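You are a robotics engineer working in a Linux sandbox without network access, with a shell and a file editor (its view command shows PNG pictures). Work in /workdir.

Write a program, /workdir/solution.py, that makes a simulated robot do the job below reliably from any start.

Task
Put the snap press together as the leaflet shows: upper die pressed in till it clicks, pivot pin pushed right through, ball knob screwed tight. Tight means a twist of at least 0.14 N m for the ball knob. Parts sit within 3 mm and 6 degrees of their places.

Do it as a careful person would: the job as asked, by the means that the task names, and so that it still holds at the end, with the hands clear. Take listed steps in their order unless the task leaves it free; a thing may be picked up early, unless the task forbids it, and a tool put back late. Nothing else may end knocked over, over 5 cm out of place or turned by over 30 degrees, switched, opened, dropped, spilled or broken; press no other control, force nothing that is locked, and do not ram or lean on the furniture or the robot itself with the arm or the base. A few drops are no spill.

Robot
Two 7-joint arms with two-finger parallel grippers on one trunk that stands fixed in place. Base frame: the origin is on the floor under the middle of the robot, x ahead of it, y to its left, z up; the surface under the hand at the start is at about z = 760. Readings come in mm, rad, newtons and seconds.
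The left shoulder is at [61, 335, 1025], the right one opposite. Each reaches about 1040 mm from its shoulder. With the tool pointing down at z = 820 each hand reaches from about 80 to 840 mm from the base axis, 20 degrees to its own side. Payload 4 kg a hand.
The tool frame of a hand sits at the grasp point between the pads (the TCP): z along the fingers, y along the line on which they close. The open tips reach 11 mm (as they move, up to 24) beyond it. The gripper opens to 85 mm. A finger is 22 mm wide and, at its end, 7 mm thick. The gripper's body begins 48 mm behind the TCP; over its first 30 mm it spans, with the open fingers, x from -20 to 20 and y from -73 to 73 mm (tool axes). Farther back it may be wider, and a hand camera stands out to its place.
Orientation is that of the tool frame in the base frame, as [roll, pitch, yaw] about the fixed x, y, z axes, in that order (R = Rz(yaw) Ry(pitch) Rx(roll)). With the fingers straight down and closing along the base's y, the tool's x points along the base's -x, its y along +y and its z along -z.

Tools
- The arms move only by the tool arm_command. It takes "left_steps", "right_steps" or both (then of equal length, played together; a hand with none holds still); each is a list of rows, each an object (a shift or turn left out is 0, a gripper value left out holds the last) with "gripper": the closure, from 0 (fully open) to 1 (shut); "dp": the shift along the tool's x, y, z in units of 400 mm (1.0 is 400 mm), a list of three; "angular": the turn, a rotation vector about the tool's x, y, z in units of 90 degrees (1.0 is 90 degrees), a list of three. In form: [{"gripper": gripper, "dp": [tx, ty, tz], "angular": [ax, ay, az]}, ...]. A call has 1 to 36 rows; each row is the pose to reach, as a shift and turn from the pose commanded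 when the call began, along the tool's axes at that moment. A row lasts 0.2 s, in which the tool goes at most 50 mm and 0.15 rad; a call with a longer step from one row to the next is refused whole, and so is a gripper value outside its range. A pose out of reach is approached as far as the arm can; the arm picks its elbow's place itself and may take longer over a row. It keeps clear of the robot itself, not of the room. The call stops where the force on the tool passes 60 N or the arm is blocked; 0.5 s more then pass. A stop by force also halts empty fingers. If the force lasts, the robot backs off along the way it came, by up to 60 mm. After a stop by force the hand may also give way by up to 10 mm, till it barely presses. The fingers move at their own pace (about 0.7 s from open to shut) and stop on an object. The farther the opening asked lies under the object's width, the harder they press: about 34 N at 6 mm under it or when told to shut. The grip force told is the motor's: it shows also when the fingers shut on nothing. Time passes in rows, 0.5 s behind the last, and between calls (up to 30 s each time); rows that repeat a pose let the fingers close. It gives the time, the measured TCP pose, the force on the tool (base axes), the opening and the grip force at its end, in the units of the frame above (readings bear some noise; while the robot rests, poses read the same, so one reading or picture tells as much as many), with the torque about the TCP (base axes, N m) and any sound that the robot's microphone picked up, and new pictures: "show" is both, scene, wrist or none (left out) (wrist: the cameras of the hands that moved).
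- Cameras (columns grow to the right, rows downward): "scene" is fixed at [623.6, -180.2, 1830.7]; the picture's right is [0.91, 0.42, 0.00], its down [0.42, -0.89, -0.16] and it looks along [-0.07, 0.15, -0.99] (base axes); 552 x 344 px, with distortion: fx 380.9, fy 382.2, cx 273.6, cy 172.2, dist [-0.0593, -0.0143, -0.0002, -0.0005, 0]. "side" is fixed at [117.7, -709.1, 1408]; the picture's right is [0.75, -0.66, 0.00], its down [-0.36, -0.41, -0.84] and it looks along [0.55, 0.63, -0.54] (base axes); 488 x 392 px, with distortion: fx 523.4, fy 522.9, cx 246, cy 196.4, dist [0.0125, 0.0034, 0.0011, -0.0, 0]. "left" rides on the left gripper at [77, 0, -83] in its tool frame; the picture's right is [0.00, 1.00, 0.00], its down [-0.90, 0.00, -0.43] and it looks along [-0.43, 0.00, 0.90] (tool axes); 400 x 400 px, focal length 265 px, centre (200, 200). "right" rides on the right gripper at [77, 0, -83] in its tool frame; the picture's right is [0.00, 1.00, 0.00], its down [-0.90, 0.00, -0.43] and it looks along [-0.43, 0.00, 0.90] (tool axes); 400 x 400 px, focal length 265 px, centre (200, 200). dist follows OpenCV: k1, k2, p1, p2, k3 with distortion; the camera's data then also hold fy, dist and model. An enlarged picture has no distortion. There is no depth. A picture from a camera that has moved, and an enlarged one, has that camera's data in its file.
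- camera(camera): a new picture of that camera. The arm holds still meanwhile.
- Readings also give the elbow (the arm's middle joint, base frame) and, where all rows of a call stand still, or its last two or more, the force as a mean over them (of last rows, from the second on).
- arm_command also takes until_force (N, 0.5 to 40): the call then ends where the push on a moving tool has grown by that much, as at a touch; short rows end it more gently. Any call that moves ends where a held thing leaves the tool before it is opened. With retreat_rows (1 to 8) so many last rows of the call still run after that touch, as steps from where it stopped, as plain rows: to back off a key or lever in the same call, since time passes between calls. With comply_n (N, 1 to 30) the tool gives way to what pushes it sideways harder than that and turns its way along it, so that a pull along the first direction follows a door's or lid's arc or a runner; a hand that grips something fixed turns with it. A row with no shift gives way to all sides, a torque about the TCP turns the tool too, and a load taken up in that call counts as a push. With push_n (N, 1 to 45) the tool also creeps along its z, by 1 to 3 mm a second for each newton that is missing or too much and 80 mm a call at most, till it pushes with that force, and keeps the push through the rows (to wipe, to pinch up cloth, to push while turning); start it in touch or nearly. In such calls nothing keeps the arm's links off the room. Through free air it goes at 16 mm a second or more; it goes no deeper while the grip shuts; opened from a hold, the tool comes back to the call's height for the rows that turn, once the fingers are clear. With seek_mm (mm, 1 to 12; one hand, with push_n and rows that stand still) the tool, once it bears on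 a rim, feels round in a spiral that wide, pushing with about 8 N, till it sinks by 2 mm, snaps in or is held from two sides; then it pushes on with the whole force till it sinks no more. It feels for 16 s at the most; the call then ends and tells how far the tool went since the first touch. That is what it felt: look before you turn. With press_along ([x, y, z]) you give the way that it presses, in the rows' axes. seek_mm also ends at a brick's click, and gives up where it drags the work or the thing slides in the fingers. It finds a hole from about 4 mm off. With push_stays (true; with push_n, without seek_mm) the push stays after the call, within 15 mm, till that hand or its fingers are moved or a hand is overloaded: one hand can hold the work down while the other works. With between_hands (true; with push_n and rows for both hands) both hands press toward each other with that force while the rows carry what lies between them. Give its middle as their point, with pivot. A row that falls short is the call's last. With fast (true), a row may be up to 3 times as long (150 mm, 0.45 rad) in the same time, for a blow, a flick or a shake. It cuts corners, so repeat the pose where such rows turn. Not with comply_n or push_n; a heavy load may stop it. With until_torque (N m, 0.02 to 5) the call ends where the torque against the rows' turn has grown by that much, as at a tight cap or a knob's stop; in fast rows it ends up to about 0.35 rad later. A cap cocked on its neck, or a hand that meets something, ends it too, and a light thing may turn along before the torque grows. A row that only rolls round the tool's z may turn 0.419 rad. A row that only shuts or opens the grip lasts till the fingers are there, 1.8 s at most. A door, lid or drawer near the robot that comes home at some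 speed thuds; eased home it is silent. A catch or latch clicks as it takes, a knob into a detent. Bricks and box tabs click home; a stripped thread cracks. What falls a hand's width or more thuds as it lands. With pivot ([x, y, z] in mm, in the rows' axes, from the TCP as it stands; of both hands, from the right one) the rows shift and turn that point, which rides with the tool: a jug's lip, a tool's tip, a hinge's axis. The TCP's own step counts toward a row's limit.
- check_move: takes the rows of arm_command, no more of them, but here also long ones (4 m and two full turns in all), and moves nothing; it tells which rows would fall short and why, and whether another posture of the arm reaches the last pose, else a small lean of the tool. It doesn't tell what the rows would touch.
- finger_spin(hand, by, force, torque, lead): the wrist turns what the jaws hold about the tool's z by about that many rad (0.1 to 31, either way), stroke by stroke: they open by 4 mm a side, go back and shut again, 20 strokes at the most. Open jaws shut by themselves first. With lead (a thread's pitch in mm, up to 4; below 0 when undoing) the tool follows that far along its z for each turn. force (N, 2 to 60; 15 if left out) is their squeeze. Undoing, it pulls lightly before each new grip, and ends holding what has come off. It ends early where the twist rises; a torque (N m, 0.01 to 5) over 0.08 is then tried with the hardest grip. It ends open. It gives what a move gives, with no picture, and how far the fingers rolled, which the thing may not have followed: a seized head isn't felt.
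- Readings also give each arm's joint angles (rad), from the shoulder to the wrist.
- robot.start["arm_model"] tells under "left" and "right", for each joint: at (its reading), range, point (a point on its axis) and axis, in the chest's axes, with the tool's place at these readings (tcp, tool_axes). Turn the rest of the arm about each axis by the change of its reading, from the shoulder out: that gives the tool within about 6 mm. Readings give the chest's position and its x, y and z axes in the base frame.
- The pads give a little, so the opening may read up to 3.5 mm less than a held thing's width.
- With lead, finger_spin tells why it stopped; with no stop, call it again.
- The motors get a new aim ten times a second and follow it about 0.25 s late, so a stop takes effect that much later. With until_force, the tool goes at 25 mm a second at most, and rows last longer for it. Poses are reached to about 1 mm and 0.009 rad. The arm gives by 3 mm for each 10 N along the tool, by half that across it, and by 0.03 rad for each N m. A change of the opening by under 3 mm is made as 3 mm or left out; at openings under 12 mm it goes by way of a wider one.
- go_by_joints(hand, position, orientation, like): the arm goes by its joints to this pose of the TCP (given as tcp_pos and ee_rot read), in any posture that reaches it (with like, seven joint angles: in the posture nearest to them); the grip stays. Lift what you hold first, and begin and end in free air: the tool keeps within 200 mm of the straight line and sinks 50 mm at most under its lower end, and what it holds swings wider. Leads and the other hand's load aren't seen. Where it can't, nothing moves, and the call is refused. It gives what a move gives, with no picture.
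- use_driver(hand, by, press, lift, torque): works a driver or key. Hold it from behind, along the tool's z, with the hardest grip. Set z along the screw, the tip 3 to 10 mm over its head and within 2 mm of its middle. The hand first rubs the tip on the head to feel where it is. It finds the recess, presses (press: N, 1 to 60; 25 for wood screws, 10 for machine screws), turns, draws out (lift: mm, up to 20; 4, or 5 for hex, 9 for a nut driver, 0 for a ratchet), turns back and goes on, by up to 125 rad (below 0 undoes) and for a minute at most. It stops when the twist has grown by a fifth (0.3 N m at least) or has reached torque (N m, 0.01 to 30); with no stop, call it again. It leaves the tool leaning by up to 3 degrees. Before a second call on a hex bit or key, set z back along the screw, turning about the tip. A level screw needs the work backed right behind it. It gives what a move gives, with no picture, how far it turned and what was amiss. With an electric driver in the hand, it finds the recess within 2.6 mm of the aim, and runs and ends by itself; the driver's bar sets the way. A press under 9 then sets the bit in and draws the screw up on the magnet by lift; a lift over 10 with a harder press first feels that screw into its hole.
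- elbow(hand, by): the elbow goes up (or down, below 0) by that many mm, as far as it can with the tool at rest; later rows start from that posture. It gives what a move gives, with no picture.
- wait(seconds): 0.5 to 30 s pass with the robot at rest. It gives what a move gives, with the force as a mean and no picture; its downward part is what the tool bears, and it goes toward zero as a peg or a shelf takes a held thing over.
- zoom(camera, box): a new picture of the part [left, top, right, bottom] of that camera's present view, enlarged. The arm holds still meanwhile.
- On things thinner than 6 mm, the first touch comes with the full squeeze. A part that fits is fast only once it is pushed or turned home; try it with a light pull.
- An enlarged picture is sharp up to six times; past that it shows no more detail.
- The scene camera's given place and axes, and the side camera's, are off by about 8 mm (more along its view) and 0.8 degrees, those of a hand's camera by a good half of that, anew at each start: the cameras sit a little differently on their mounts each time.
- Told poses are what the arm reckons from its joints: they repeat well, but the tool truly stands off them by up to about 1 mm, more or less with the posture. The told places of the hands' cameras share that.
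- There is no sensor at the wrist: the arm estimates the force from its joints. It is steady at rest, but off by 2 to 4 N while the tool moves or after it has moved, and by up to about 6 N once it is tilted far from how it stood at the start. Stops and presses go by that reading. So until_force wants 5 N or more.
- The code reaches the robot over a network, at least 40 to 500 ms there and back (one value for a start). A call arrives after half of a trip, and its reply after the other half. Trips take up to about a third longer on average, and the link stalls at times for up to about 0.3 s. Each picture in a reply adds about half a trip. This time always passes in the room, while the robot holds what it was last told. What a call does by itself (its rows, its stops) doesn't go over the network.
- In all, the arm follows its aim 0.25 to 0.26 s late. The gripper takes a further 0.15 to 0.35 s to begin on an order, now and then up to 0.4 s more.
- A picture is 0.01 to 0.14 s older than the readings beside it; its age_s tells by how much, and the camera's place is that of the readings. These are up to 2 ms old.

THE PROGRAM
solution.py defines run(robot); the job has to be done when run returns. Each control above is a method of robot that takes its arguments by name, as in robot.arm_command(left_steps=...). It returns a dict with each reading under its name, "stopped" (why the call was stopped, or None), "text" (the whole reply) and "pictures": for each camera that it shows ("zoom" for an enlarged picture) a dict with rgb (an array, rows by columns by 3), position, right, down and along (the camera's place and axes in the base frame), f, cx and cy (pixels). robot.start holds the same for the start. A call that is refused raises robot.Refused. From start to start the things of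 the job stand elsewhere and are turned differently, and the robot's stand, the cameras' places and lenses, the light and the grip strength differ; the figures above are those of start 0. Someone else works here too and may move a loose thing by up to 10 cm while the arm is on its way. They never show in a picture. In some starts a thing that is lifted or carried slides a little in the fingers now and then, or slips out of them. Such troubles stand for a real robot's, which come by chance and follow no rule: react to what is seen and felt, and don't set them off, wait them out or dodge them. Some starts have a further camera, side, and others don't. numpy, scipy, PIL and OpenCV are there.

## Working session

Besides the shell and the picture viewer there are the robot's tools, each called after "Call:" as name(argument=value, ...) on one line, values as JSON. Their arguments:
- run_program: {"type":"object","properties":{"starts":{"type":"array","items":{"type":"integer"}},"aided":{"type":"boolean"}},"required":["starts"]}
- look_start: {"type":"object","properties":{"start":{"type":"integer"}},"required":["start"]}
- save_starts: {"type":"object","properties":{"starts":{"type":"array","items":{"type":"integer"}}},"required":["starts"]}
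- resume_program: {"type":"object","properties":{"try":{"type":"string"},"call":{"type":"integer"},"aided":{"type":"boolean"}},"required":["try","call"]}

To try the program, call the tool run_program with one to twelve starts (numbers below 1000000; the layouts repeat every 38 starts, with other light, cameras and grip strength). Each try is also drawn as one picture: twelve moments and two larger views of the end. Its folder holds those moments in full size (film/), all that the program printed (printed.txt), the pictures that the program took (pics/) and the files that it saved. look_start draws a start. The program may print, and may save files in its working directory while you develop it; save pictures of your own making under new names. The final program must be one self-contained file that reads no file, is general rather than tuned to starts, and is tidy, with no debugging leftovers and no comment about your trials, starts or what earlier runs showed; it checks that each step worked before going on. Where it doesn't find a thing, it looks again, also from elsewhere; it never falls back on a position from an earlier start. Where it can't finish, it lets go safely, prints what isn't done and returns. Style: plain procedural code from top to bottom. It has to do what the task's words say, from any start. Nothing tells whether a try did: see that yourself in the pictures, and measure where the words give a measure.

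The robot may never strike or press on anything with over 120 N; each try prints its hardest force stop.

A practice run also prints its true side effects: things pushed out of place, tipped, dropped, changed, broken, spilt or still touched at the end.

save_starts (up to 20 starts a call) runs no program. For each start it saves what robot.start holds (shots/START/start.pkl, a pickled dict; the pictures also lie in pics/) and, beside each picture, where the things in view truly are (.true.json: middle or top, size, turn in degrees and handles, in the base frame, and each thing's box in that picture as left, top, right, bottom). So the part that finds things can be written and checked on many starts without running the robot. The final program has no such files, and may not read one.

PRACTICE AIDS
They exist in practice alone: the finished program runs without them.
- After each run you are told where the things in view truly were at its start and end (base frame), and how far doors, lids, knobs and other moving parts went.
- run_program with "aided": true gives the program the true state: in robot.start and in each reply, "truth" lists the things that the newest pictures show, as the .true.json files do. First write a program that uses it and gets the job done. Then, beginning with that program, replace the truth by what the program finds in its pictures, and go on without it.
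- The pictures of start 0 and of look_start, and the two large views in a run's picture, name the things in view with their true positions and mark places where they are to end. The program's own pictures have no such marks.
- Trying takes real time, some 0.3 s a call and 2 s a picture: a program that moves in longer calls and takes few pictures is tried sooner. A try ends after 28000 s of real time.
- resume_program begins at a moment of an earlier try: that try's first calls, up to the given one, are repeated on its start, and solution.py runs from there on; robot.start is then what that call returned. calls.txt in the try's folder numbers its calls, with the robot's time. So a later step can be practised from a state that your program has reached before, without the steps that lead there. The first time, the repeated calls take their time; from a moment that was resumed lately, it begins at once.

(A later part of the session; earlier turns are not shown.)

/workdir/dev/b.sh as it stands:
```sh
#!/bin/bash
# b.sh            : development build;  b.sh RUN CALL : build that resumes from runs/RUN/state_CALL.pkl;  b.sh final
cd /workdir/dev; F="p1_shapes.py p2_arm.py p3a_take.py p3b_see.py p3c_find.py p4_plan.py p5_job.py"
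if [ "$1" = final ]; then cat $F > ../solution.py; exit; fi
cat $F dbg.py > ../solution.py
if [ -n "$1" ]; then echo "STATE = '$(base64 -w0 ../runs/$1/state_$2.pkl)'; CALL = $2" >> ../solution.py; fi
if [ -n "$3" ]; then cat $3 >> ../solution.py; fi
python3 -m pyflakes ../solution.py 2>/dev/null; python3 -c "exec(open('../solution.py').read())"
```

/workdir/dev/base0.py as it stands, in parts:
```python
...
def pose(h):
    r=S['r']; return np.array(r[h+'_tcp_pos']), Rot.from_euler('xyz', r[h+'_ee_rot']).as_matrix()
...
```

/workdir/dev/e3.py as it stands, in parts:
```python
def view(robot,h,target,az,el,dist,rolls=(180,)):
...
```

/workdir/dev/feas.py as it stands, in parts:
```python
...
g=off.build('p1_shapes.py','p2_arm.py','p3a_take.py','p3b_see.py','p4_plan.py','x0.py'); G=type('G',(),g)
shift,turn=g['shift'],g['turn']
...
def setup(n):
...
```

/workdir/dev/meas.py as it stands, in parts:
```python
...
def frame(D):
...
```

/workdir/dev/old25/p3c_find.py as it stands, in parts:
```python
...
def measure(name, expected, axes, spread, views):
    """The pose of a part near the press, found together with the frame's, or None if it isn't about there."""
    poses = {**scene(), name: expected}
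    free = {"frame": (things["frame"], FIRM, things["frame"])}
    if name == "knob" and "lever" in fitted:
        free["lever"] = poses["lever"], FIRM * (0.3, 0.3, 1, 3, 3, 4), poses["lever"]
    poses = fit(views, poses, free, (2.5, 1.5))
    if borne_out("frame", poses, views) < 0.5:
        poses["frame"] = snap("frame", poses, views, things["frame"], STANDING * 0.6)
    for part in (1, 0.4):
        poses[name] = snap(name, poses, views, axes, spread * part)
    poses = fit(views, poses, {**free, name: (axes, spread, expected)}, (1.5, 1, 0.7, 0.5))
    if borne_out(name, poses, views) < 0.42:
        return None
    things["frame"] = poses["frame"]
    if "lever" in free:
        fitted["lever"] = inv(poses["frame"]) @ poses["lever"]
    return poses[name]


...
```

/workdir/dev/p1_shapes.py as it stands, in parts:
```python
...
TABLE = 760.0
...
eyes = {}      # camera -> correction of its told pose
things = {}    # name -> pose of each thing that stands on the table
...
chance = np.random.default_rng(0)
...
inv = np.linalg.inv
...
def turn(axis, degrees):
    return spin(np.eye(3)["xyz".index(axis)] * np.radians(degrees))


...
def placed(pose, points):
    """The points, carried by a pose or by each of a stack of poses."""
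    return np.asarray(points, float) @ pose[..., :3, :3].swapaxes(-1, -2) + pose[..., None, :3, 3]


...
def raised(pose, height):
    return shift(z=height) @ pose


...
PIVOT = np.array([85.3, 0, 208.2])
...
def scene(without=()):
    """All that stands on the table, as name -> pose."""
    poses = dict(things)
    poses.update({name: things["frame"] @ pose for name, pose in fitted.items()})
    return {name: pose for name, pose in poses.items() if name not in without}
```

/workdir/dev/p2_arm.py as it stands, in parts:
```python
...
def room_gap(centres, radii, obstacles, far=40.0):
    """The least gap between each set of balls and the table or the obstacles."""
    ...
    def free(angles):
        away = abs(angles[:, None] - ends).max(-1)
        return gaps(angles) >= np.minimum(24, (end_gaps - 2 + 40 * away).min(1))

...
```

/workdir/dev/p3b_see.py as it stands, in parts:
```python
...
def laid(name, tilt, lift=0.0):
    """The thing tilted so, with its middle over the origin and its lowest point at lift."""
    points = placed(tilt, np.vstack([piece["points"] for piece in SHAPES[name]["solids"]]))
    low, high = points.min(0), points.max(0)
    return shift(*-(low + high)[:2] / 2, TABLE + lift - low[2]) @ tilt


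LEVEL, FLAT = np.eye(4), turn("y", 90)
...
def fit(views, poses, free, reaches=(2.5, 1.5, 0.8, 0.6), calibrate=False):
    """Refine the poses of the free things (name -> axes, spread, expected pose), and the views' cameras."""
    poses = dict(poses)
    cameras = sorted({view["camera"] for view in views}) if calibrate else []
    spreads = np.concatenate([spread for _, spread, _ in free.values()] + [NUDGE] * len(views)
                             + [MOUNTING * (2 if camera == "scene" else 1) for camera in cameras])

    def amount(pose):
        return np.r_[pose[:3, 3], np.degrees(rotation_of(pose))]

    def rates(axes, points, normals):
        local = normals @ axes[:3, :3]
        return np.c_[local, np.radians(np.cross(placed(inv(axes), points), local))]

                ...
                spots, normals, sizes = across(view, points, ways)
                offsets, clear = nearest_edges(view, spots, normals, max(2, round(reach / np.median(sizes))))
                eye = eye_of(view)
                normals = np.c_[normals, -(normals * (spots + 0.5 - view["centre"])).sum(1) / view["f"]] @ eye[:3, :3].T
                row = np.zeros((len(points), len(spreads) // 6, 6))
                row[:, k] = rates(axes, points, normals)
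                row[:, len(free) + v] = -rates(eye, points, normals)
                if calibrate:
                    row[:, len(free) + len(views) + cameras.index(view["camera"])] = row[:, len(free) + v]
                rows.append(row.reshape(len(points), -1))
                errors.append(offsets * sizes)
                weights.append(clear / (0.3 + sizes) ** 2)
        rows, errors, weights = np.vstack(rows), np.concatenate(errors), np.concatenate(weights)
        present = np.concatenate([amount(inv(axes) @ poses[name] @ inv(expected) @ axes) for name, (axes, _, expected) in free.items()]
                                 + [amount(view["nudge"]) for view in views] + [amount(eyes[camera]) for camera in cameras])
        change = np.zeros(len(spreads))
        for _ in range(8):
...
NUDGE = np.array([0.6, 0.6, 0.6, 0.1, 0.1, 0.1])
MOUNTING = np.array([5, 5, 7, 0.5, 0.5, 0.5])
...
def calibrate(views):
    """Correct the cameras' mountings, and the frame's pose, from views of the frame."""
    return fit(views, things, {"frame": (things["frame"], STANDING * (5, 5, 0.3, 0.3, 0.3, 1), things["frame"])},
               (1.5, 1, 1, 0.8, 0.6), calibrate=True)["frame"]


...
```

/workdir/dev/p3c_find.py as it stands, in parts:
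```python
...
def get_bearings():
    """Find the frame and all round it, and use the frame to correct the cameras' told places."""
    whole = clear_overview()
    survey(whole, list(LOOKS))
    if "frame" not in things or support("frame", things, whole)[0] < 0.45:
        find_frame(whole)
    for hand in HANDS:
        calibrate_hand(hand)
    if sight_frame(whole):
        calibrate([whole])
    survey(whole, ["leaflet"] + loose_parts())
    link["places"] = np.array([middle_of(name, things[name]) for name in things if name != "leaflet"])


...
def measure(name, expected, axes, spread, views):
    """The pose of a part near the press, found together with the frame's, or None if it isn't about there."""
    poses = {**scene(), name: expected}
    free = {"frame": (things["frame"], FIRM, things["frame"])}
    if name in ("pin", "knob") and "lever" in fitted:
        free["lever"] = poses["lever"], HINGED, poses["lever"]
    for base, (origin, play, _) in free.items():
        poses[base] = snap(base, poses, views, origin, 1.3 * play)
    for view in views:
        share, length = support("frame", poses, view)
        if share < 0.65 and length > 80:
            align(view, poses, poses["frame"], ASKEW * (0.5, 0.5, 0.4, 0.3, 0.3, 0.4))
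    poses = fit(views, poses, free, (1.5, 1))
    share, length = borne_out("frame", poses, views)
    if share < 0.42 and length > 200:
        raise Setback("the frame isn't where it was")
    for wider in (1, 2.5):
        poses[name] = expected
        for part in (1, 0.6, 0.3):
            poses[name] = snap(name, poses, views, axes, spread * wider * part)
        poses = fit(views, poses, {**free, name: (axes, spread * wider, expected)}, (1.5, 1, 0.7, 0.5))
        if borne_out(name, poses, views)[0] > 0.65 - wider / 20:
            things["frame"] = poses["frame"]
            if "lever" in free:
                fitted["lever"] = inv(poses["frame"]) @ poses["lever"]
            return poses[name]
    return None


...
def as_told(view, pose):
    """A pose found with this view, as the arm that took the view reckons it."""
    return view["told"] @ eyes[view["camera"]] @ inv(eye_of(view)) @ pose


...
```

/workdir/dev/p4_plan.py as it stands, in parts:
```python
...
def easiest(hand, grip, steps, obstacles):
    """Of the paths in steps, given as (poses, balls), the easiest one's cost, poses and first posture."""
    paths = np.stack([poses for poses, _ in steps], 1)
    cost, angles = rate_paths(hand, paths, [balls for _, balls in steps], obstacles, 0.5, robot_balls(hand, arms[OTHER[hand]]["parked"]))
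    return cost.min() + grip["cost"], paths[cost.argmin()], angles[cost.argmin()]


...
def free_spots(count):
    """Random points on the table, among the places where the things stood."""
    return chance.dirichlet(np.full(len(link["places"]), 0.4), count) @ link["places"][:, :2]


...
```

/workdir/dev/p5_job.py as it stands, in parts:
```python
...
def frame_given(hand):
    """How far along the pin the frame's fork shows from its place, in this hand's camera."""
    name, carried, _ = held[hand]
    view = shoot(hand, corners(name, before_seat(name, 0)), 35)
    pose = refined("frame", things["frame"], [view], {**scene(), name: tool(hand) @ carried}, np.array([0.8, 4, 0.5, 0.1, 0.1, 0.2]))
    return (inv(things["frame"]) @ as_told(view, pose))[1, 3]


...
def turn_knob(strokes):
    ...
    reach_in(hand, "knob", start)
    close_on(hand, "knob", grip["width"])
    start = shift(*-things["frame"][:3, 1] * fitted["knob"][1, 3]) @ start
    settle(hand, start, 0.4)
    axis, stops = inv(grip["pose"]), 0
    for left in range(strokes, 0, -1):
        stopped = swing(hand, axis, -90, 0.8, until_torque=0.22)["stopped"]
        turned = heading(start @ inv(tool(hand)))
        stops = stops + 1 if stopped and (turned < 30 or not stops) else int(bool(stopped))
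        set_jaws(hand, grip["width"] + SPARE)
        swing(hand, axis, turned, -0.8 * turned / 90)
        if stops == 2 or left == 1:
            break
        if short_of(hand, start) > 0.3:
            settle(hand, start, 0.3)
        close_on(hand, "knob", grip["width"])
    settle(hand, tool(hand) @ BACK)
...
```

```bash
cd /workdir/dev; cat > ed.py <<'E'
def sub(f,a,b):
    f='/workdir/dev/'+f; s=open(f).read(); assert s.count(a)==1,(f,a,s.count(a)); open(f,'w').write(s.replace(a,b))
def between(f,a,b,new):
    f='/workdir/dev/'+f; s=open(f).read(); i=s.index(a); j=s.index(b,i) if b else len(s); open(f,'w').write(s[:i]+new+s[j:])
E
python3 - <<'E'
import sys; sys.path.insert(0,'/workdir/dev')
from ed import *
sub('p3c_find.py','''        calibrate([whole])
''','''        eyes["scene"], whole["nudge"] = eyes["scene"] @ whole["nudge"], LEVEL
''')
sub('p3c_find.py','name in ("pin", "knob") and "lever" in fitted','name == "knob" and "lever" in fitted')
sub('p5_job.py','''np.array([0.8, 4, 0.5, 0.1, 0.1, 0.2]))
    return (inv(things["frame"]) @ as_told(view, pose))[1, 3]''','''np.array([0.8, 3, 0.5, 1, 0.1, 0.2]))
    return placed(inv(things["frame"]) @ as_told(view, pose), [PIVOT])[0, 1]''')
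sub('p5_job.py','stops = stops + 1 if stopped and (turned < 30 or not stops) else int(bool(stopped))','stops = (stops * (turned < 30) + 1) * bool(stopped)')
sub('p3b_see.py','''    cameras = sorted({view["camera"] for view in views}) if calibrate else []
    spreads = np.concatenate([spread for _, spread, _ in free.values()] + [NUDGE] * len(views)
                             + [MOUNTING * (2 if camera == "scene" else 1) for camera in cameras])''','''    cameras = [views[0]["camera"]] if calibrate else []
    spreads = np.concatenate([spread for _, spread, _ in free.values()] + [NUDGE] * len(views) + [MOUNTING] * calibrate)''')
sub('p3b_see.py','''row[:, len(free) + len(views) + cameras.index(view["camera"])] = row''','''row[:, -1] = row''')
sub('p3b_see.py','''"""Correct the cameras' mountings, and the frame's pose, from views of the frame."""''','''"""Correct a camera's mounting from its views of the frame; gives the frame's pose."""''')
E
./b.sh; cat > /tmp/t.py <<'E'
import sys; sys.path.insert(0,'/workdir/dev')
import feas; from feas import *
import time
for n in (0,3,9):
    setup(n)
    for name in g['SEATS']:
        on=g['onward_costs'](name); c,h,grip,path,q=g['plan_fetch'](name,on)[0]
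        P=g['things'].pop(name); g['held'][h]=(name,np.linalg.inv(path[2])@P,grip['width']); t=time.time()
        r=g['plan_rest'](h); g['held'].clear(); g['fitted'][name]=g['SEATS'][name]
        x=''
        if name in('lever','spring','lower die'):
            g['things'][name]=g['things']['frame']@g['fitted'].pop(name); x=[round(p[0],1) for p in g['plan_fetch'](name,on)[:2]]; g['things'].pop(name); g['fitted'][name]=g['SEATS'][name]
        print(n,name,'rest %.1f'%r[0],r[1][1][:3,3].round(),'%.1fs'%(time.time()-t),x)
    print([round(g['plan_touch'](h,g['before_seat']('pin',5)@shift(z=12),g['robot_balls'](h))[0],1) for h in ('left','right')])
E
python3 /tmp/t.py
```

```text
0 lower die rest inf [ 548. -278.  780.] 1.8s [np.float64(1.6), np.float64(1.6)]
0 spring rest 0.1 [591.  23. 797.] 1.2s [np.float64(0.5), np.float64(0.5)]
0 ram rest 0.1 [621.  63. 866.] 0.7s 
0 upper die rest 0.1 [604.   0. 801.] 0.7s 
0 lever rest 0.1 [606.  -5. 793.] 2.2s [np.float64(0.7), np.float64(0.7)]
0 pin rest inf [579.  11. 783.] 0.7s 
0 knob rest 0.1 [605.  70. 794.] 0.6s 
[np.float64(0.1), np.float64(inf)]
3 lower die rest 0.1 [700.  92. 803.] 2.1s [np.float64(1.6), np.float64(1.6)]
3 spring rest 0.1 [674. 146. 797.] 1.3s [np.float64(0.3), np.float64(0.3)]
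3 ram rest 0.1 [662. 174. 866.] 0.6s 
3 upper die rest 0.1 [673. 163. 801.] 0.8s 
3 lever rest inf [660. 159. 793.] 2.3s [np.float64(0.5), np.float64(0.5)]
3 pin rest inf [697.  78. 787.] 0.7s 
3 knob rest 0.1 [669. 197. 794.] 0.7s 
[np.float64(0.1), np.float64(0.1)]
9 lower die rest 1.4 [682. 228. 788.] 1.6s [np.float64(1.6), np.float64(1.6)]
9 spring rest 0.1 [650. 219. 799.] 0.9s [np.float64(0.5), np.float64(0.5)]
9 ram rest 0.1 [ 600. -104.  866.] 0.6s 
9 upper die rest 0.1 [690. 238. 801.] 0.7s 
9 lever rest 0.1 [ 544. -138.  792.] 2.1s [np.float64(0.5), np.float64(0.5)]
9 pin rest 1.0 [599. -87. 787.] 0.7s 
9 knob rest 0.1 [ 563. -152.  794.] 0.6s 
[np.float64(0.1), np.float64(2.7)]
```

```bash
cd /workdir/dev; python3 - <<'E'
import sys; sys.path.insert(0,'/workdir/dev')
from ed import *
between('p4_plan.py','    rests = np.array([laid(name, tilt, 0.5)','    return easiest(hand, grip, [(raised(at, 50)','''    rests = np.array([laid(name, tilt, 0.5) @ grip["pose"] for tilt in tilts])
    drops = np.maximum(0, TABLE + 3 - (placed(rests, wide[:, :3])[..., 2] - wide[:, 3]).min(1))
    rests = [raised(rest, drop) for rest, drop in zip(rests, drops) if drop < drops.min() + 5]
    at = np.array([shift(*spot) @ turn("z", chance.uniform(0, 360)) @ rests[chance.integers(len(rests))] for spot in free_spots(2000)])
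    lifted = {other: raised(pose, 100) for other, pose in scene().items()}
    gaps = room_gap(placed(raised(at, 100), loaded[:, :3]), loaded[:, 3], lifted)
    at = at[gaps >= min(25, np.quantile(gaps, 0.97))]
''')
E
./b.sh; python3 /tmp/t.py | grep -c inf
```

```text
1
```

Call:
run_program(starts=[38,39,40,41,42,43,44,45,46,47,48,49], aided=true)

```text
start 38: the program ran to its end; ended at 2108 s after 1070 calls; force stops 0; side effects: none; picture: runs/026_start38/film.png
truly, at the start (base frame, mm): snap press frame middle [634.0, -166.0, 872.0], turned 126.0 degrees; lower die middle [656.0, 89.0, 775.0], turned 101.0 degrees; return spring middle [482.0, -17.0, 776.0], turned -118.0 degrees; square ram middle [718.0, 97.0, 812.0], turned -108.0 degrees; press lever middle [468.0, -221.0, 785.0], turned -88.0 degrees; pivot pin middle [651.0, -334.0, 778.0], turned -131.0 degrees; upper die middle [579.0, 84.0, 772.0], turned -133.0 degrees; ball knob middle [690.0, 11.0, 804.0], turned -108.0 degrees; lever rest middle [469.0, -238.0, 768.0], turned -88.0 degrees; pin cradle middle [657.0, -340.0, 769.0], turned -130.0 degrees
truly, at the end (base frame, mm): snap press frame middle [634.0, -166.0, 872.0], turned 126.0 degrees; lower die middle [652.0, -190.0, 801.0], turned -162.0 degrees; return spring middle [653.0, -191.0, 928.0], turned -99.0 degrees; square ram middle [653.0, -191.0, 910.0], turned -144.0 degrees; press lever middle [468.0, -221.0, 785.0], turned -88.0 degrees; pivot pin middle [651.0, -334.0, 778.0], turned -131.0 degrees; upper die middle [584.0, -530.0, 771.0], turned 28.0 degrees; ball knob middle [690.0, 11.0, 804.0], turned -108.0 degrees; interfacing sheet middle [612.0, -813.0, 760.0], its own corners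 [[759.0, -1039.0, 760.0], [856.0, -712.0, 760.0], [472.0, -594.0, 760.0], [375.0, -922.0, 761.0]], 100% lying open
.1] yaw 0.2 truth [653.0, -191.0, 910.0] y-144.0 t180
[925 2142s] ===== upper die
[927 2146s]  v28_r_upperdie None truth [584.0, -530.0, 771.0] y28.0 t90
[939 2168s]  v29_survey kno[687   6 804] lev[ 472 -224  776] pin[ 651 -332  778] upper die:NONE
[944 2181s]  v30_r_upperdie None truth [584.0, -530.0, 771.0] y28.0 t90
[947 2186s]  v31_r_upperdie None truth [584.0, -530.0, 771.0] y28.0 t90
[953 2196s]  v32_r_upperdie None truth [584.0, -530.0, 771.0] y28.0 t90
[955 2199s]  v33_r_upperdie None truth [584.0, -530.0, 771.0] y28.0 t90
[960 2205s]  v34_r_upperdie None truth [584.0, -530.0, 771.0] y28.0 t90
[962 2208s]  v35_r_upperdie None truth [584.0, -530.0, 771.0] y28.0 t90
upper die: the upper die was not found
[962 2208s] ===== recover
[977 2234s]  v36_m_ram moved [ 1.62 -0.37  0.05] [-0.   0.   0.1] sup [0.93 0.93] [0.79 0.92] frame moved [ 1.7 -0.2] 
[977 2234s]  check ram 1.44 d[-1.16 -0.54 -0.66] tilt[ 0.8 -0.1] yaw 0.4 truth [653.0, -191.0, 910.0] y-144.0 t180
[977 2234s] ===== upper die
[991 2255s]  v37_survey kno[687   6 804] lev[ 472 -223  776] pin[ 651 -332  778] upper die:NONE
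[996 2268s]  v38_r_upperdie None truth [584.0, -530.0, 771.0] y28.0 t90
[999 2272s]  v39_r_upperdie None truth [584.0, -530.0, 771.0] y28.0 t90
[1006 2283s]  v40_r_upperdie None truth [584.0, -530.0, 771.0] y28.0 t90
[1008 2285s]  v41_r_upperdie None truth [584.0, -530.0, 771.0] y28.0 t90
[1013 2291s]  v42_r_upperdie None truth [584.0, -530.0, 771.0] y28.0 t90
[1015 2294s]  v43_r_upperdie None truth [584.0, -530.0, 771.0] y28.0 t90
upper die: the upper die was not found
[1015 2294s] ===== recover
[1030 2321s]  v44_m_ram moved [ 1.62 -0.3   0.01] [0. 0. 0.] sup [0.93 0.97] [0.77 0.91] frame moved [ 1.7 -0.3] 
[1030 2321s]  check ram 1.49 d[-1.21 -0.51 -0.7 ] tilt[ 0.8 -0.1] yaw 0.5 truth [653.0, -191.0, 910.0] y-144.0 t180
[1030 2321s] ===== upper die
[1044 2343s]  v45_survey kno[687   6 804] lev[ 471 -221  785] pin[ 651 -332  778] upper die:NONE
[1049 2354s]  v46_r_upperdie None truth [584.0, -530.0, 771.0] y28.0 t90
[1052 2358s]  v47_r_upperdie None truth [584.0, -530.0, 771.0] y28.0 t90
[1059 2369s]  v48_r_upperdie None truth [584.0, -530.0, 771.0] y28.0 t90
[1061 2371s]  v49_r_upperdie None truth [584.0, -530.0, 771.0] y28.0 t90
[1066 2377s]  v50_r_upperdie None truth [584.0, -530.0, 771.0] y28.0 t90
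[1068 2380s]  v51_r_upperdie None truth [584.0, -530.0, 771.0] y28.0 t90
upper die: the upper die was not found
Not done: upper die, lever, pin, knob, tightening the knob.

start 39: the program ran to its end; ended at 1820 s after 1028 calls; force stops 0; side effects: none; picture: runs/026_start39/film.png
truly, at the start (base frame, mm): snap press frame middle [573.0, 75.0, 872.0], turned -40.0 degrees; lower die middle [541.0, 294.0, 786.0], turned -57.0 degrees; return spring middle [482.0, 198.0, 776.0], turned 164.0 degrees; square ram middle [516.0, 332.0, 812.0], turned -57.0 degrees; press lever middle [618.0, -180.0, 785.0], turned -51.0 degrees; pivot pin middle [775.0, -4.0, 778.0], turned -73.0 degrees; upper die middle [420.0, 130.0, 772.0], turned -81.0 degrees; ball knob middle [566.0, 256.0, 804.0], turned -57.0 degrees; die rack middle [541.0, 294.0, 779.0], turned -57.0 degrees; lever rest middle [659.0, -172.0, 768.0], turned -40.0 degrees
truly, at the end (base frame, mm): snap press frame middle [571.0, 89.0, 872.0], turned -45.0 degrees; lower die middle [550.0, 110.0, 801.0], turned -81.0 degrees; return spring middle [550.0, 109.0, 928.0], turned 166.0 degrees; square ram middle [550.0, 110.0, 910.0], turned -135.0 degrees; press lever middle [618.0, -180.0, 785.0], turned -51.0 degrees; pivot pin middle [775.0, -4.0, 778.0], turned -73.0 degrees; upper die middle [582.0, 99.0, 792.0], turned -35.0 degrees; ball knob middle [565.0, 256.0, 804.0], turned -56.0 degrees
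0.92  0.9 ]
[903 2330s]  v25_m_upperdie moved [-0.46 -0.49 -0.5 ] [ 0.9 -0.5  0. ] sup [0.   0.99 0.97] [0.89 0.77 0.91] frame moved [0.2 0.5] 
[917 2358s]  press r 12 z 982.0 [np.float64(-0.2), np.float64(12.0)]
[926 2386s]  ease l went 0.2 short 3.78 F [-1.63  0.24 -1.89]
upper die: the upper die didn't go in
[930 2394s] ===== recover
[932 2400s]  ease l went 11.2 short 43.82 F [-4.12 -0.63 -2.39]
[933 2404s]  STOPPED go_by_joints stopped (left hand): the held thing left the tool; the commanded pose is now the measured one
upper die: the upper die slipped out of the fingers
[933 2404s] ===== recover
[955 2430s]  v26_m_ram moved [-0.45 -0.06  0.45] [ 0.4 -0.2  0. ] sup [0.94 0.91] [0.84 0.79] frame moved [-0.7 -0.1] 
[955 2430s]  check ram 0.92 d[ 0.79 -0.21  0.22] tilt[-0.1 -0.3] yaw -0.8 truth [550.0, 110.0, 910.0] y-135.0 t180
[955 2430s] ===== upper die
[957 2432s]  v27_r_upperdie None truth [582.0, 99.0, 792.0] y-35.0 t180
[966 2447s]  v28_survey kno[568 255 804] lev[ 615 -184  776] pin[774  -9 778] upp[ 558 -325  772]
[969 2458s]  v29_r_upperdie None truth [582.0, 99.0, 792.0] y-35.0 t180
[971 2462s]  v30_r_upperdie None truth [582.0, 99.0, 792.0] y-35.0 t180
[973 2464s]  v31_r_upperdie None truth [582.0, 99.0, 792.0] y-35.0 t180
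[976 2467s]  v32_r_upperdie None truth [582.0, 99.0, 792.0] y-35.0 t180
[978 2469s]  v33_r_upperdie None truth [582.0, 99.0, 792.0] y-35.0 t180
[983 2475s]  v34_r_upperdie None truth [582.0, 99.0, 792.0] y-35.0 t180
[985 2477s]  v35_r_upperdie None truth [582.0, 99.0, 792.0] y-35.0 t180
upper die: the upper die was not found
[985 2477s] ===== recover
[995 2489s]  v36_m_ram moved [-0.1  -0.28 -0.03] [0.  0.1 0. ] sup [0.9  0.88] [0.81 0.8 ] frame moved [-0.1 -0.3] 
[995 2489s]  check ram 0.82 d[ 0.68 -0.16  0.26] tilt[-0.1 -0.3] yaw -0.8 truth [550.0, 110.0, 910.0] y-135.0 t180
[995 2489s] ===== upper die
[1004 2506s]  v37_survey kno[568 255 804] lev[ 616 -183  776] pin[774  -9 778] upper die:NONE
[1009 2517s]  v38_r_upperdie None truth [582.0, 99.0, 792.0] y-35.0 t180
[1011 2519s]  v39_r_upperdie None truth [582.0, 99.0, 792.0] y-35.0 t180
[1014 2522s]  v40_r_upperdie None truth [582.0, 99.0, 792.0] y-35.0 t180
[1016 2524s]  v41_r_upperdie None truth [582.0, 99.0, 792.0] y-35.0 t180
[1020 2529s]  v42_r_upperdie None truth [582.0, 99.0, 792.0] y-35.0 t180
[1022 2531s]  v43_r_upperdie None truth [582.0, 99.0, 792.0] y-35.0 t180
upper die: the upper die was not found
Not done: upper die, lever, pin, knob, tightening the knob.

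start 40: the program ran to its end; ended at 887 s after 445 calls; force stops 0; side effects: press spring on the floor; picture: runs/026_start40/film.png
truly, at the start (base frame, mm): snap press frame middle [597.0, 15.0, 872.0], turned 107.0 degrees; lower die middle [711.0, 303.0, 786.0], turned -100.0 degrees; return spring middle [528.0, 209.0, 776.0], turned 43.0 degrees; square ram middle [719.0, 348.0, 812.0], turned -100.0 degrees; press lever middle [451.0, -32.0, 779.0], turned -99.0 degrees; pivot pin middle [577.0, -164.0, 778.0], turned -109.0 degrees; upper die middle [565.0, 336.0, 772.0], turned -134.0 degrees; ball knob middle [703.0, 259.0, 804.0], turned -100.0 degrees; lever rest middle [448.0, -176.0, 768.0], turned -103.0 degrees; pin cradle middle [584.0, -167.0, 769.0], turned -109.0 degrees; die rack middle [711.0, 303.0, 779.0], turned -100.0 degrees
truly, at the end (base frame, mm): snap press frame middle [597.0, 15.0, 872.0], turned 107.0 degrees; lower die middle [606.0, -13.0, 801.0], turned -36.0 degrees; return spring middle [644.0, -361.0, 16.0], turned -84.0 degrees; square ram middle [719.0, 347.0, 812.0], turned -100.0 degrees; press lever middle [451.0, -32.0, 779.0], turned -99.0 degrees; pivot pin middle [577.0, -164.0, 778.0], turned -109.0 degrees; upper die middle [565.0, 336.0, 772.0], turned -134.0 degrees; ball knob middle [703.0, 258.0, 804.0], turned -100.0 degrees; interfacing sheet middle [612.0, -613.0, 760.0], its own corners [[758.0, -839.0, 760.0], [855.0, -512.0, 760.0], [472.0, -395.0, 760.0], [375.0, -722.0, 761.0]], 100% lying open
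.0 t90
spring: the spring was not found
[296 612s] ===== recover
[322 645s]  v21_m_lowerdie moved [ 0.09 -0.99  0.38] [0.5 0.8 0. ] sup [1. 1.] [0.99 0.95] frame moved [ 0.3 -1.3] 
[322 645s]  check lower die 0.29 d[-0.05  0.21  0.06] tilt[ 0.6 -0.4] yaw -0.5 truth [606.0, -13.0, 801.0] y-36.0 t0
[322 645s] ===== spring
[333 669s]  v22_survey kno[706 262 804] lev[447 -33 777] ram[723 352 812] spr[ 568 -161  775] pin[564 343 785] upp[ 594 -175  772]
[338 683s]  v23_r_spring [ 576.9 -169.3  776. ] z[ 0. -0.  1.] sup 0.46 truth [644.0, -361.0, 16.0] y-84.0 t90
[341 688s]  v24_r_spring [ 576.5 -175.9  772.5] z[-0.88  0.48 -0.01] sup 0.48 truth [644.0, -361.0, 16.0] y-84.0 t90
spring: no hand can take the spring where it is
[341 689s] ===== recover
[363 717s]  v25_m_lowerdie moved [ 0.19 -0.69 -0.09] [-0.3  0.1  0. ] sup [1. 1.] [0.93 0.94] frame moved [ 0.3 -0.5] 
[363 717s]  check lower die 0.32 d[-0.12  0.01  0.03] tilt[ 0.8 -0.2] yaw -0.8 truth [606.0, -13.0, 801.0] y-36.0 t0
[363 717s] ===== spring
[366 722s]  v26_r_spring [ 569.8 -162.7  776.1] z[ 0.84  0.54 -0.03] sup 0.46 truth [644.0, -361.0, 16.0] y-84.0 t90
[368 725s]  v27_r_spring [ 567.5 -158.7  771.1] z[-0.86 -0.5  -0.  ] sup 0.51 truth [644.0, -361.0, 16.0] y-84.0 t90
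spring: no hand can take the spring where it is
[368 726s] ===== recover
[391 756s]  v28_m_lowerdie moved [ 0.06 -0.68  0.2 ] [0.  0.2 0. ] sup [1. 1.] [0.96 0.98] frame moved [ 0.3 -0.8] 
[391 756s]  check lower die 0.35 d[-0.31  0.08  0.15] tilt[ 1.  -0.3] yaw -1.1 truth [606.0, -13.0, 801.0] y-36.0 t0
[391 756s] ===== spring
[394 760s]  v29_r_spring [ 570.1 -159.5  776. ] z[0. 0. 1.] sup 0.40 truth [644.0, -361.0, 16.0] y-84.0 t90
[405 786s]  v30_survey kno[706 262 804] lev[447 -33 777] ram[723 352 812] spr[ 567 -163  776] pin[566 342 785] upper die:NONE
[412 805s]  v31_r_spring [ 565.8 -170.2  771. ] z[ 0.91 -0.41  0.02] sup 0.48 truth [644.0, -361.0, 16.0] y-84.0 t90
spring: no hand can take the spring where it is
[412 806s] ===== recover
[435 834s]  v32_m_lowerdie moved [ 0.94 -0.93 -0.01] [-0.2 -0.2  0.1] sup [1. 1.] [0.98 0.95] frame moved [ 0.6 -0.7] 
[435 834s]  check lower die 0.53 d[-0.02 -0.23  0.04] tilt[ 0.8 -0.2] yaw -1.3 truth [606.0, -13.0, 801.0] y-36.0 t0
[435 834s] ===== spring
[443 847s]  v33_r_spring [ 582.5 -177.6  770.8] z[ 0.95 -0.31 -0.03] sup 0.81 truth [644.0, -361.0, 16.0] y-84.0 t90
spring: no hand can take the spring where it is
Not done: spring, ram, upper die, lever, pin, knob, tightening the knob.

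start 41: the program ran to its end; ended at 2456 s after 1482 calls; force stops 0; side effects: press rest tipped; press rest on the floor; picture: runs/026_start41/film.png
truly, at the start (base frame, mm): snap press frame middle [587.0, 18.0, 872.0], turned -94.0 degrees; lower die middle [751.0, 199.0, 786.0], turned -86.0 degrees; return spring middle [481.0, -12.0, 776.0], turned -38.0 degrees; square ram middle [748.0, 244.0, 812.0], turned -86.0 degrees; press lever middle [447.0, -216.0, 785.0], turned 62.0 degrees; pivot pin middle [617.0, -181.0, 778.0], turned -85.0 degrees; upper die middle [634.0, 217.0, 772.0], turned -78.0 degrees; ball knob middle [754.0, 154.0, 804.0], turned -86.0 degrees; lever rest middle [459.0, -217.0, 768.0], turned -130.0 degrees; pin cradle middle [625.0, -181.0, 769.0], turned -85.0 degrees
truly, at the end (base frame, mm): snap press frame middle [586.0, 18.0, 872.0], turned -94.0 degrees; lower die middle [589.0, 48.0, 801.0], turned -177.0 degrees; return spring middle [589.0, 48.0, 928.0], turned -112.0 degrees; square ram middle [589.0, 48.0, 910.0], turned -94.0 degrees; press lever middle [588.0, 50.0, 974.0], turned -94.0 degrees; pivot pin middle [579.0, -37.0, 968.0], turned -94.0 degrees; upper die middle [589.0, 48.0, 860.0], turned 44.0 degrees; ball knob middle [594.0, 148.0, 997.0], turned -61.0 degrees; interfacing sheet middle [662.0, -713.0, 760.0], its own corners [[809.0, -939.0, 760.0], [906.0, -612.0, 760.0], [522.0, -494.0, 760.0], [425.0, -822.0, 761.0]], 100% lying open
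 ] 35.6 3.2s 
[1352 2798s]  stroke 90 T [-0.05 -0.14 -0.01] F0 [ 0.01 -0.1  -0.4 ] F [-2.81  0.09  1.  ] 35.6 2.9s 
[1361 2817s]  stroke 90 T [0.   0.01 0.03] F0 [-0.31  0.08 -0.1 ] F [-0.95  0.63  1.4 ] 35.6 3.7s 
[1370 2836s]  stroke 91 T [-0.25 -0.03  0.01] F0 [-0.88 -0.37  0.2 ] F [-3.4  -1.45  3.7 ] 35.6 3.0s 
[1379 2856s]  stroke 90 T [-0.05  0.02 -0.03] F0 [-0.29 -0.12  0.6 ] F [-2.96 -0.62  1.3 ] 35.6 2.9s 
[1388 2874s]  stroke 90 T [-0.23 -0.06  0.03] F0 [ 0.11 -0.19  0.6 ] F [-4.06 -0.7  -0.6 ] 35.6 2.9s 
[1397 2893s]  stroke 90 T [-0.38 -0.18  0.05] F0 [0.68 0.25 0.7 ] F [-1.67 -0.52  1.7 ] 35.6 3.4s 
[1406 2912s]  stroke 90 T [-0.33  0.05  0.01] F0 [-0.01 -1.2   0.4 ] F [-0.43 -2.24  1.3 ] 35.6 3.0s 
[1415 2931s]  stroke 90 T [-0.4  -0.11 -0.02] F0 [-0.2  -0.01 -0.1 ] F [-2.52  0.21  1.  ] 35.6 3.0s 
[1424 2953s]  stroke 90 T [-0.23 -0.12  0.13] F0 [-0.47  0.97 -0.3 ] F [-0.73  0.45  1.2 ] 35.6 4.2s 
[1433 2967s]  STOPPED arm_command stopped in row 3 (left hand): the torque grew by the amount asked; the commanded pose is now the measured one
[1433 2967s]  stroke 7 T [ 0.1   0.04 -0.17] F0 [-1.23  0.41 -0.5 ] F [-1.22 -1.09  0.1 ] 35.6 1.0s stopped in row 3 (left hand): the torque grew by the amount 
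[1442 2979s]  STOPPED arm_command stopped in row 3 (left hand): the torque grew by the amount asked; the commanded pose is now the measured one
[1442 2979s]  stroke 9 T [ 0.12 -0.01 -0.19] F0 [0.37 0.43 0.2 ] F [ 0.79 -1.15 -0.3 ] 35.3 1.1s stopped in row 3 (left hand): the torque grew by the amount 
[1454 2994s]  v40_m_knob moved [-0.11 -2.13 -0.45] [0.5 0.2 0. ] sup [1. 1.] [0.95 0.91] frame moved [ 0.3 -0.4] lever d[-0.49  0.61 -0.32] tilt[-0.2  0.1] yaw 0.6 [0.99 0.84]
[1454 2994s]  check knob 0.81 d[ 0.   -0.27  0.38] tilt[ 0.3 -0.6] yaw -0.6 truth [594.0, 148.0, 997.0] y-61.0 t0
[1464 3011s]  v41_m_pin moved [-0.67 -0.1   0.67] [ 0.2  0.2 -0. ] sup [0.96 0.96] [0.95 0.95] frame moved [-1.1  0.9] lever d[-0.49  0.61 -0.32] tilt[-0.2  0.1] yaw 0.6 [0.87 0.93]
[1464 3011s]  check pin 2.26 d[ 0.58 -0.84  1.94] tilt[-0.1 -0.9] yaw -0.0 truth [577.0, -37.0, 968.0] y-94.0 t91
[1470 3025s]  ease r went 4.9 short 1.73 F [ 3.07 -6.29  1.11]
[1479 3039s]  v42_m_pin moved [ 0.47 -0.92  0.47] [ 0.3 -0.  -0. ] sup [1. 1.] [0.83 0.95] frame moved [ 0.1 -0.4] lever d[-0.49  0.61 -0.32] tilt[-0.2  0.1] yaw 0.6 [0.93 0.8 ]
[1479 3039s]  check pin 0.92 d[ 0.17 -0.84  0.17] tilt[-0.1 -0.3] yaw 0.0 truth [579.0, -37.0, 968.0] y-94.0 t91
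The press is put together.

start 42: the program ran to its end; ended at 1403 s after 703 calls; force stops 0; side effects: none; picture: runs/026_start42/film.png
truly, at the start (base frame, mm): snap press frame middle [630.0, -120.0, 872.0], turned -84.0 degrees; lower die middle [745.0, 110.0, 786.0], turned -85.0 degrees; return spring middle [582.0, 198.0, 776.0], turned 115.0 degrees; square ram middle [741.0, 154.0, 812.0], turned -85.0 degrees; press lever middle [447.0, -150.0, 768.0], turned 62.0 degrees; pivot pin middle [630.0, -308.0, 778.0], turned -121.0 degrees; upper die middle [667.0, 183.0, 772.0], turned -86.0 degrees; ball knob middle [749.0, 65.0, 804.0], turned -85.0 degrees; lever rest middle [473.0, -272.0, 768.0], turned -108.0 degrees; pin cradle middle [637.0, -313.0, 769.0], turned -121.0 degrees
truly, at the end (base frame, mm): snap press frame middle [630.0, -120.0, 872.0], turned -84.0 degrees; lower die middle [626.0, -90.0, 801.0], turned -109.0 degrees; return spring middle [627.0, -90.0, 928.0], turned 22.0 degrees; square ram middle [627.0, -90.0, 910.0], turned -83.0 degrees; press lever middle [447.0, -150.0, 768.0], turned 62.0 degrees; pivot pin middle [630.0, -308.0, 778.0], turned -121.0 degrees; upper die middle [653.0, -31.0, 791.0], turned -131.0 degrees; ball knob middle [749.0, 65.0, 804.0], turned -85.0 degrees; interfacing sheet middle [662.0, -763.0, 760.0], its own corners [[808.0, -989.0, 760.0], [905.0, -662.0, 760.0], [522.0, -545.0, 760.0], [425.0, -872.0, 761.0]], 100% lying open
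0
[570 1089s]  v41_r_upperdie None truth [653.0, -31.0, 791.0] y-131.0 t90
[577 1097s]  v42_r_upperdie None truth [653.0, -31.0, 791.0] y-131.0 t90
[579 1099s]  v43_r_upperdie None truth [653.0, -31.0, 791.0] y-131.0 t90
[584 1105s]  v44_r_upperdie None truth [653.0, -31.0, 791.0] y-131.0 t90
[586 1108s]  v45_r_upperdie None truth [653.0, -31.0, 791.0] y-131.0 t90
upper die: the upper die was not found
[586 1108s] ===== recover
[598 1127s]  v46_m_ram moved [ 0.13 -0.7   0.02] [0.1 0.1 0. ] sup [0.88 0.89] [0.79 0.9 ] frame moved [ 0.3 -0.8] 
[598 1127s]  check ram 2.65 d[ 0.89  2.49 -0.08] tilt[-0.3 -1.4] yaw 0.0 truth [627.0, -90.0, 910.0] y-83.0 t180
[598 1127s] ===== upper die
[613 1150s]  v47_survey kno[748  64 804] lev[ 447 -150  769] pin[ 628 -309  778] upp[ 340 -319  772]
[616 1160s]  v48_r_upperdie [ 365.3 -286.4  773.8] z[0.4  0.92 0.02] sup 0.47 truth [653.0, -31.0, 791.0] y-131.0 t90
[618 1163s]  v49_r_upperdie None truth [653.0, -31.0, 791.0] y-131.0 t90
[627 1174s]  v50_r_upperdie None truth [653.0, -31.0, 791.0] y-131.0 t90
[629 1177s]  v51_r_upperdie None truth [653.0, -31.0, 791.0] y-131.0 t90
[635 1185s]  v52_r_upperdie None truth [653.0, -31.0, 791.0] y-131.0 t90
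[637 1187s]  v53_r_upperdie None truth [653.0, -31.0, 791.0] y-131.0 t90
[642 1194s]  v54_r_upperdie None truth [653.0, -31.0, 791.0] y-131.0 t90
[644 1196s]  v55_r_upperdie None truth [653.0, -31.0, 791.0] y-131.0 t90
upper die: the upper die was not found
[644 1196s] ===== recover
[656 1216s]  v56_m_ram moved [-0.02 -0.64 -0.03] [-0.  -0.1  0. ] sup [0.88 0.88] [0.77 0.89] frame moved [-0.  -0.6] 
[656 1216s]  check ram 2.62 d[ 0.95  2.44 -0.03] tilt[-0.4 -1.4] yaw 0.0 truth [627.0, -90.0, 910.0] y-83.0 t180
[656 1216s] ===== upper die
[670 1239s]  v57_survey kno[748  64 804] lev[ 447 -150  769] pin[ 627 -309  778] upp[ 346 -319  771]
[675 1251s]  v58_r_upperdie [ 357.5 -282.3  770.2] z[0.35 0.93 0.02] sup 0.42 truth [653.0, -31.0, 791.0] y-131.0 t90
[684 1264s]  v59_r_upperdie None truth [653.0, -31.0, 791.0] y-131.0 t90
[686 1267s]  v60_r_upperdie None truth [653.0, -31.0, 791.0] y-131.0 t90
[692 1275s]  v61_r_upperdie None truth [653.0, -31.0, 791.0] y-131.0 t90
[694 1277s]  v62_r_upperdie None truth [653.0, -31.0, 791.0] y-131.0 t90
[699 1283s]  v63_r_upperdie None truth [653.0, -31.0, 791.0] y-131.0 t90
[701 1286s]  v64_r_upperdie None truth [653.0, -31.0, 791.0] y-131.0 t90
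upper die: the upper die was not found
Not done: upper die, lever, pin, knob, tightening the knob.

start 43: the program ran to its end; ended at 2589 s after 1449 calls; force stops 0; side effects: none; picture: runs/026_start43/film.png
truly, at the start (base frame, mm): snap press frame middle [627.0, -74.0, 872.0], turned 171.0 degrees; lower die middle [701.0, 141.0, 786.0], turned -108.0 degrees; return spring middle [564.0, 84.0, 776.0], turned 24.0 degrees; square ram middle [715.0, 184.0, 812.0], turned -108.0 degrees; press lever middle [509.0, -146.0, 768.0], turned -88.0 degrees; pivot pin middle [683.0, -194.0, 778.0], turned -103.0 degrees; upper die middle [569.0, 205.0, 772.0], turned -109.0 degrees; ball knob middle [687.0, 99.0, 804.0], turned -108.0 degrees; die rack middle [701.0, 141.0, 779.0], turned -108.0 degrees; lever rest middle [423.0, -222.0, 768.0], turned -108.0 degrees
truly, at the end (base frame, mm): snap press frame middle [629.0, -83.0, 872.0], turned 171.0 degrees; lower die middle [658.0, -87.0, 801.0], turned -161.0 degrees; return spring middle [660.0, -88.0, 928.0], turned -42.0 degrees; square ram middle [659.0, -88.0, 910.0], turned -99.0 degrees; press lever middle [662.0, -88.0, 974.0], turned 171.0 degrees; pivot pin middle [576.0, -71.0, 968.0], turned 171.0 degrees; upper die middle [659.0, -88.0, 860.0], turned -145.0 degrees; ball knob middle [758.0, -104.0, 997.0], turned -57.0 degrees; interfacing sheet middle [612.0, -713.0, 760.0], its own corners [[759.0, -939.0, 760.0], [856.0, -612.0, 760.0], [472.0, -494.0, 760.0], [375.0, -822.0, 761.0]], 100% lying open
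ck knob 3.23 d[-2.79 -0.35  1.19] tilt[-0.3  0.5] yaw 0.2 truth [758.0, -104.0, 998.0] y40.0 t0
[1349 2696s]  v37_m_pin moved [-0.54 -0.16  1.15] [-0.  -0.3 -0. ] sup [1. 1.] [0.96 0.93] frame moved [-0.4  0.2] lever d[ 0.99  0.39 -0.33] tilt[-0.4 -0.1] yaw -0.2 [0.84 0.56]
[1349 2696s]  check pin 2.13 d[-0.56 -0.84  1.77] tilt[-0.3 -0.9] yaw -0.1 truth [576.0, -69.0, 968.0] y171.0 t91
[1365 2719s]  ease l went 4.2 short 2.24 F [ 0.52 -4.47 -0.3 ]
[1379 2738s]  v38_m_pin moved [-0.58 -0.8   0.41] [ 0.6 -0.2 -0. ] sup [0.96 0.97] [0.92 0.95] frame moved [-0.1 -0.3] lever d[ 0.99  0.39 -0.33] tilt[-0.4 -0.1] yaw -0.2 [0.6  0.84]
[1379 2738s]  check pin 1.04 d[-0.48 -0.76  0.11] tilt[-0.2 -0.6] yaw -0.0 truth [576.0, -71.0, 968.0] y171.0 t91
[1379 2738s]  strokes right 60 0.8
[1379 2738s]  strokes right 60 1.3
[1379 2738s]  strokes right 45 1.3
[1382 2742s]  last_look right knob [-0.43 -0.28  0.48]
[1390 2759s]  STOPPED arm_command stopped in row 11 (right hand): the torque grew by the amount asked; the commanded pose is now the measured one
[1390 2759s]  stroke 71 T [-0.08 -0.26 -0.15] F0 [-1.7  -0.07  6.  ] F [ 0.08 -1.71  2.8 ] 35.6 3.4s stopped in row 11 (right hand): the torque grew by the amoun
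[1399 2772s]  STOPPED arm_command stopped in row 4 (right hand): the torque grew by the amount asked; the commanded pose is now the measured one
[1399 2772s]  stroke 25 T [ 0.19 -0.06 -0.28] F0 [ 1.44 -2.    6.4 ] F [ 3.24 -3.13  3.9 ] 35.6 1.8s stopped in row 4 (right hand): the torque grew by the amount
[1408 2783s]  v39_m_knob moved [-1.25  0.17 -0.8 ] [-0.5 -0.2 -0. ] sup [1.   0.99] [0.99 0.  ] frame moved [ 0.7 -0.1] lever d[-1.98  0.28 -0.24] tilt[-0.3 -0.3] yaw -0.1 [0.97 0.97]
[1408 2783s]  check knob 0.70 d[ 0.07 -0.46  0.53] tilt[0.1 0.8] yaw 0.1 truth [758.0, -104.0, 997.0] y-57.0 t0
[1418 2796s]  v40_m_pin moved [-0.4   0.27  1.56] [ 0.4 -0.3 -0.1] sup [1.   0.98] [0.88 0.84] frame moved [-0.1  0.3] lever d[-1.98  0.28 -0.24] tilt[-0.3 -0.3] yaw -0.1 [0.84 0.92]
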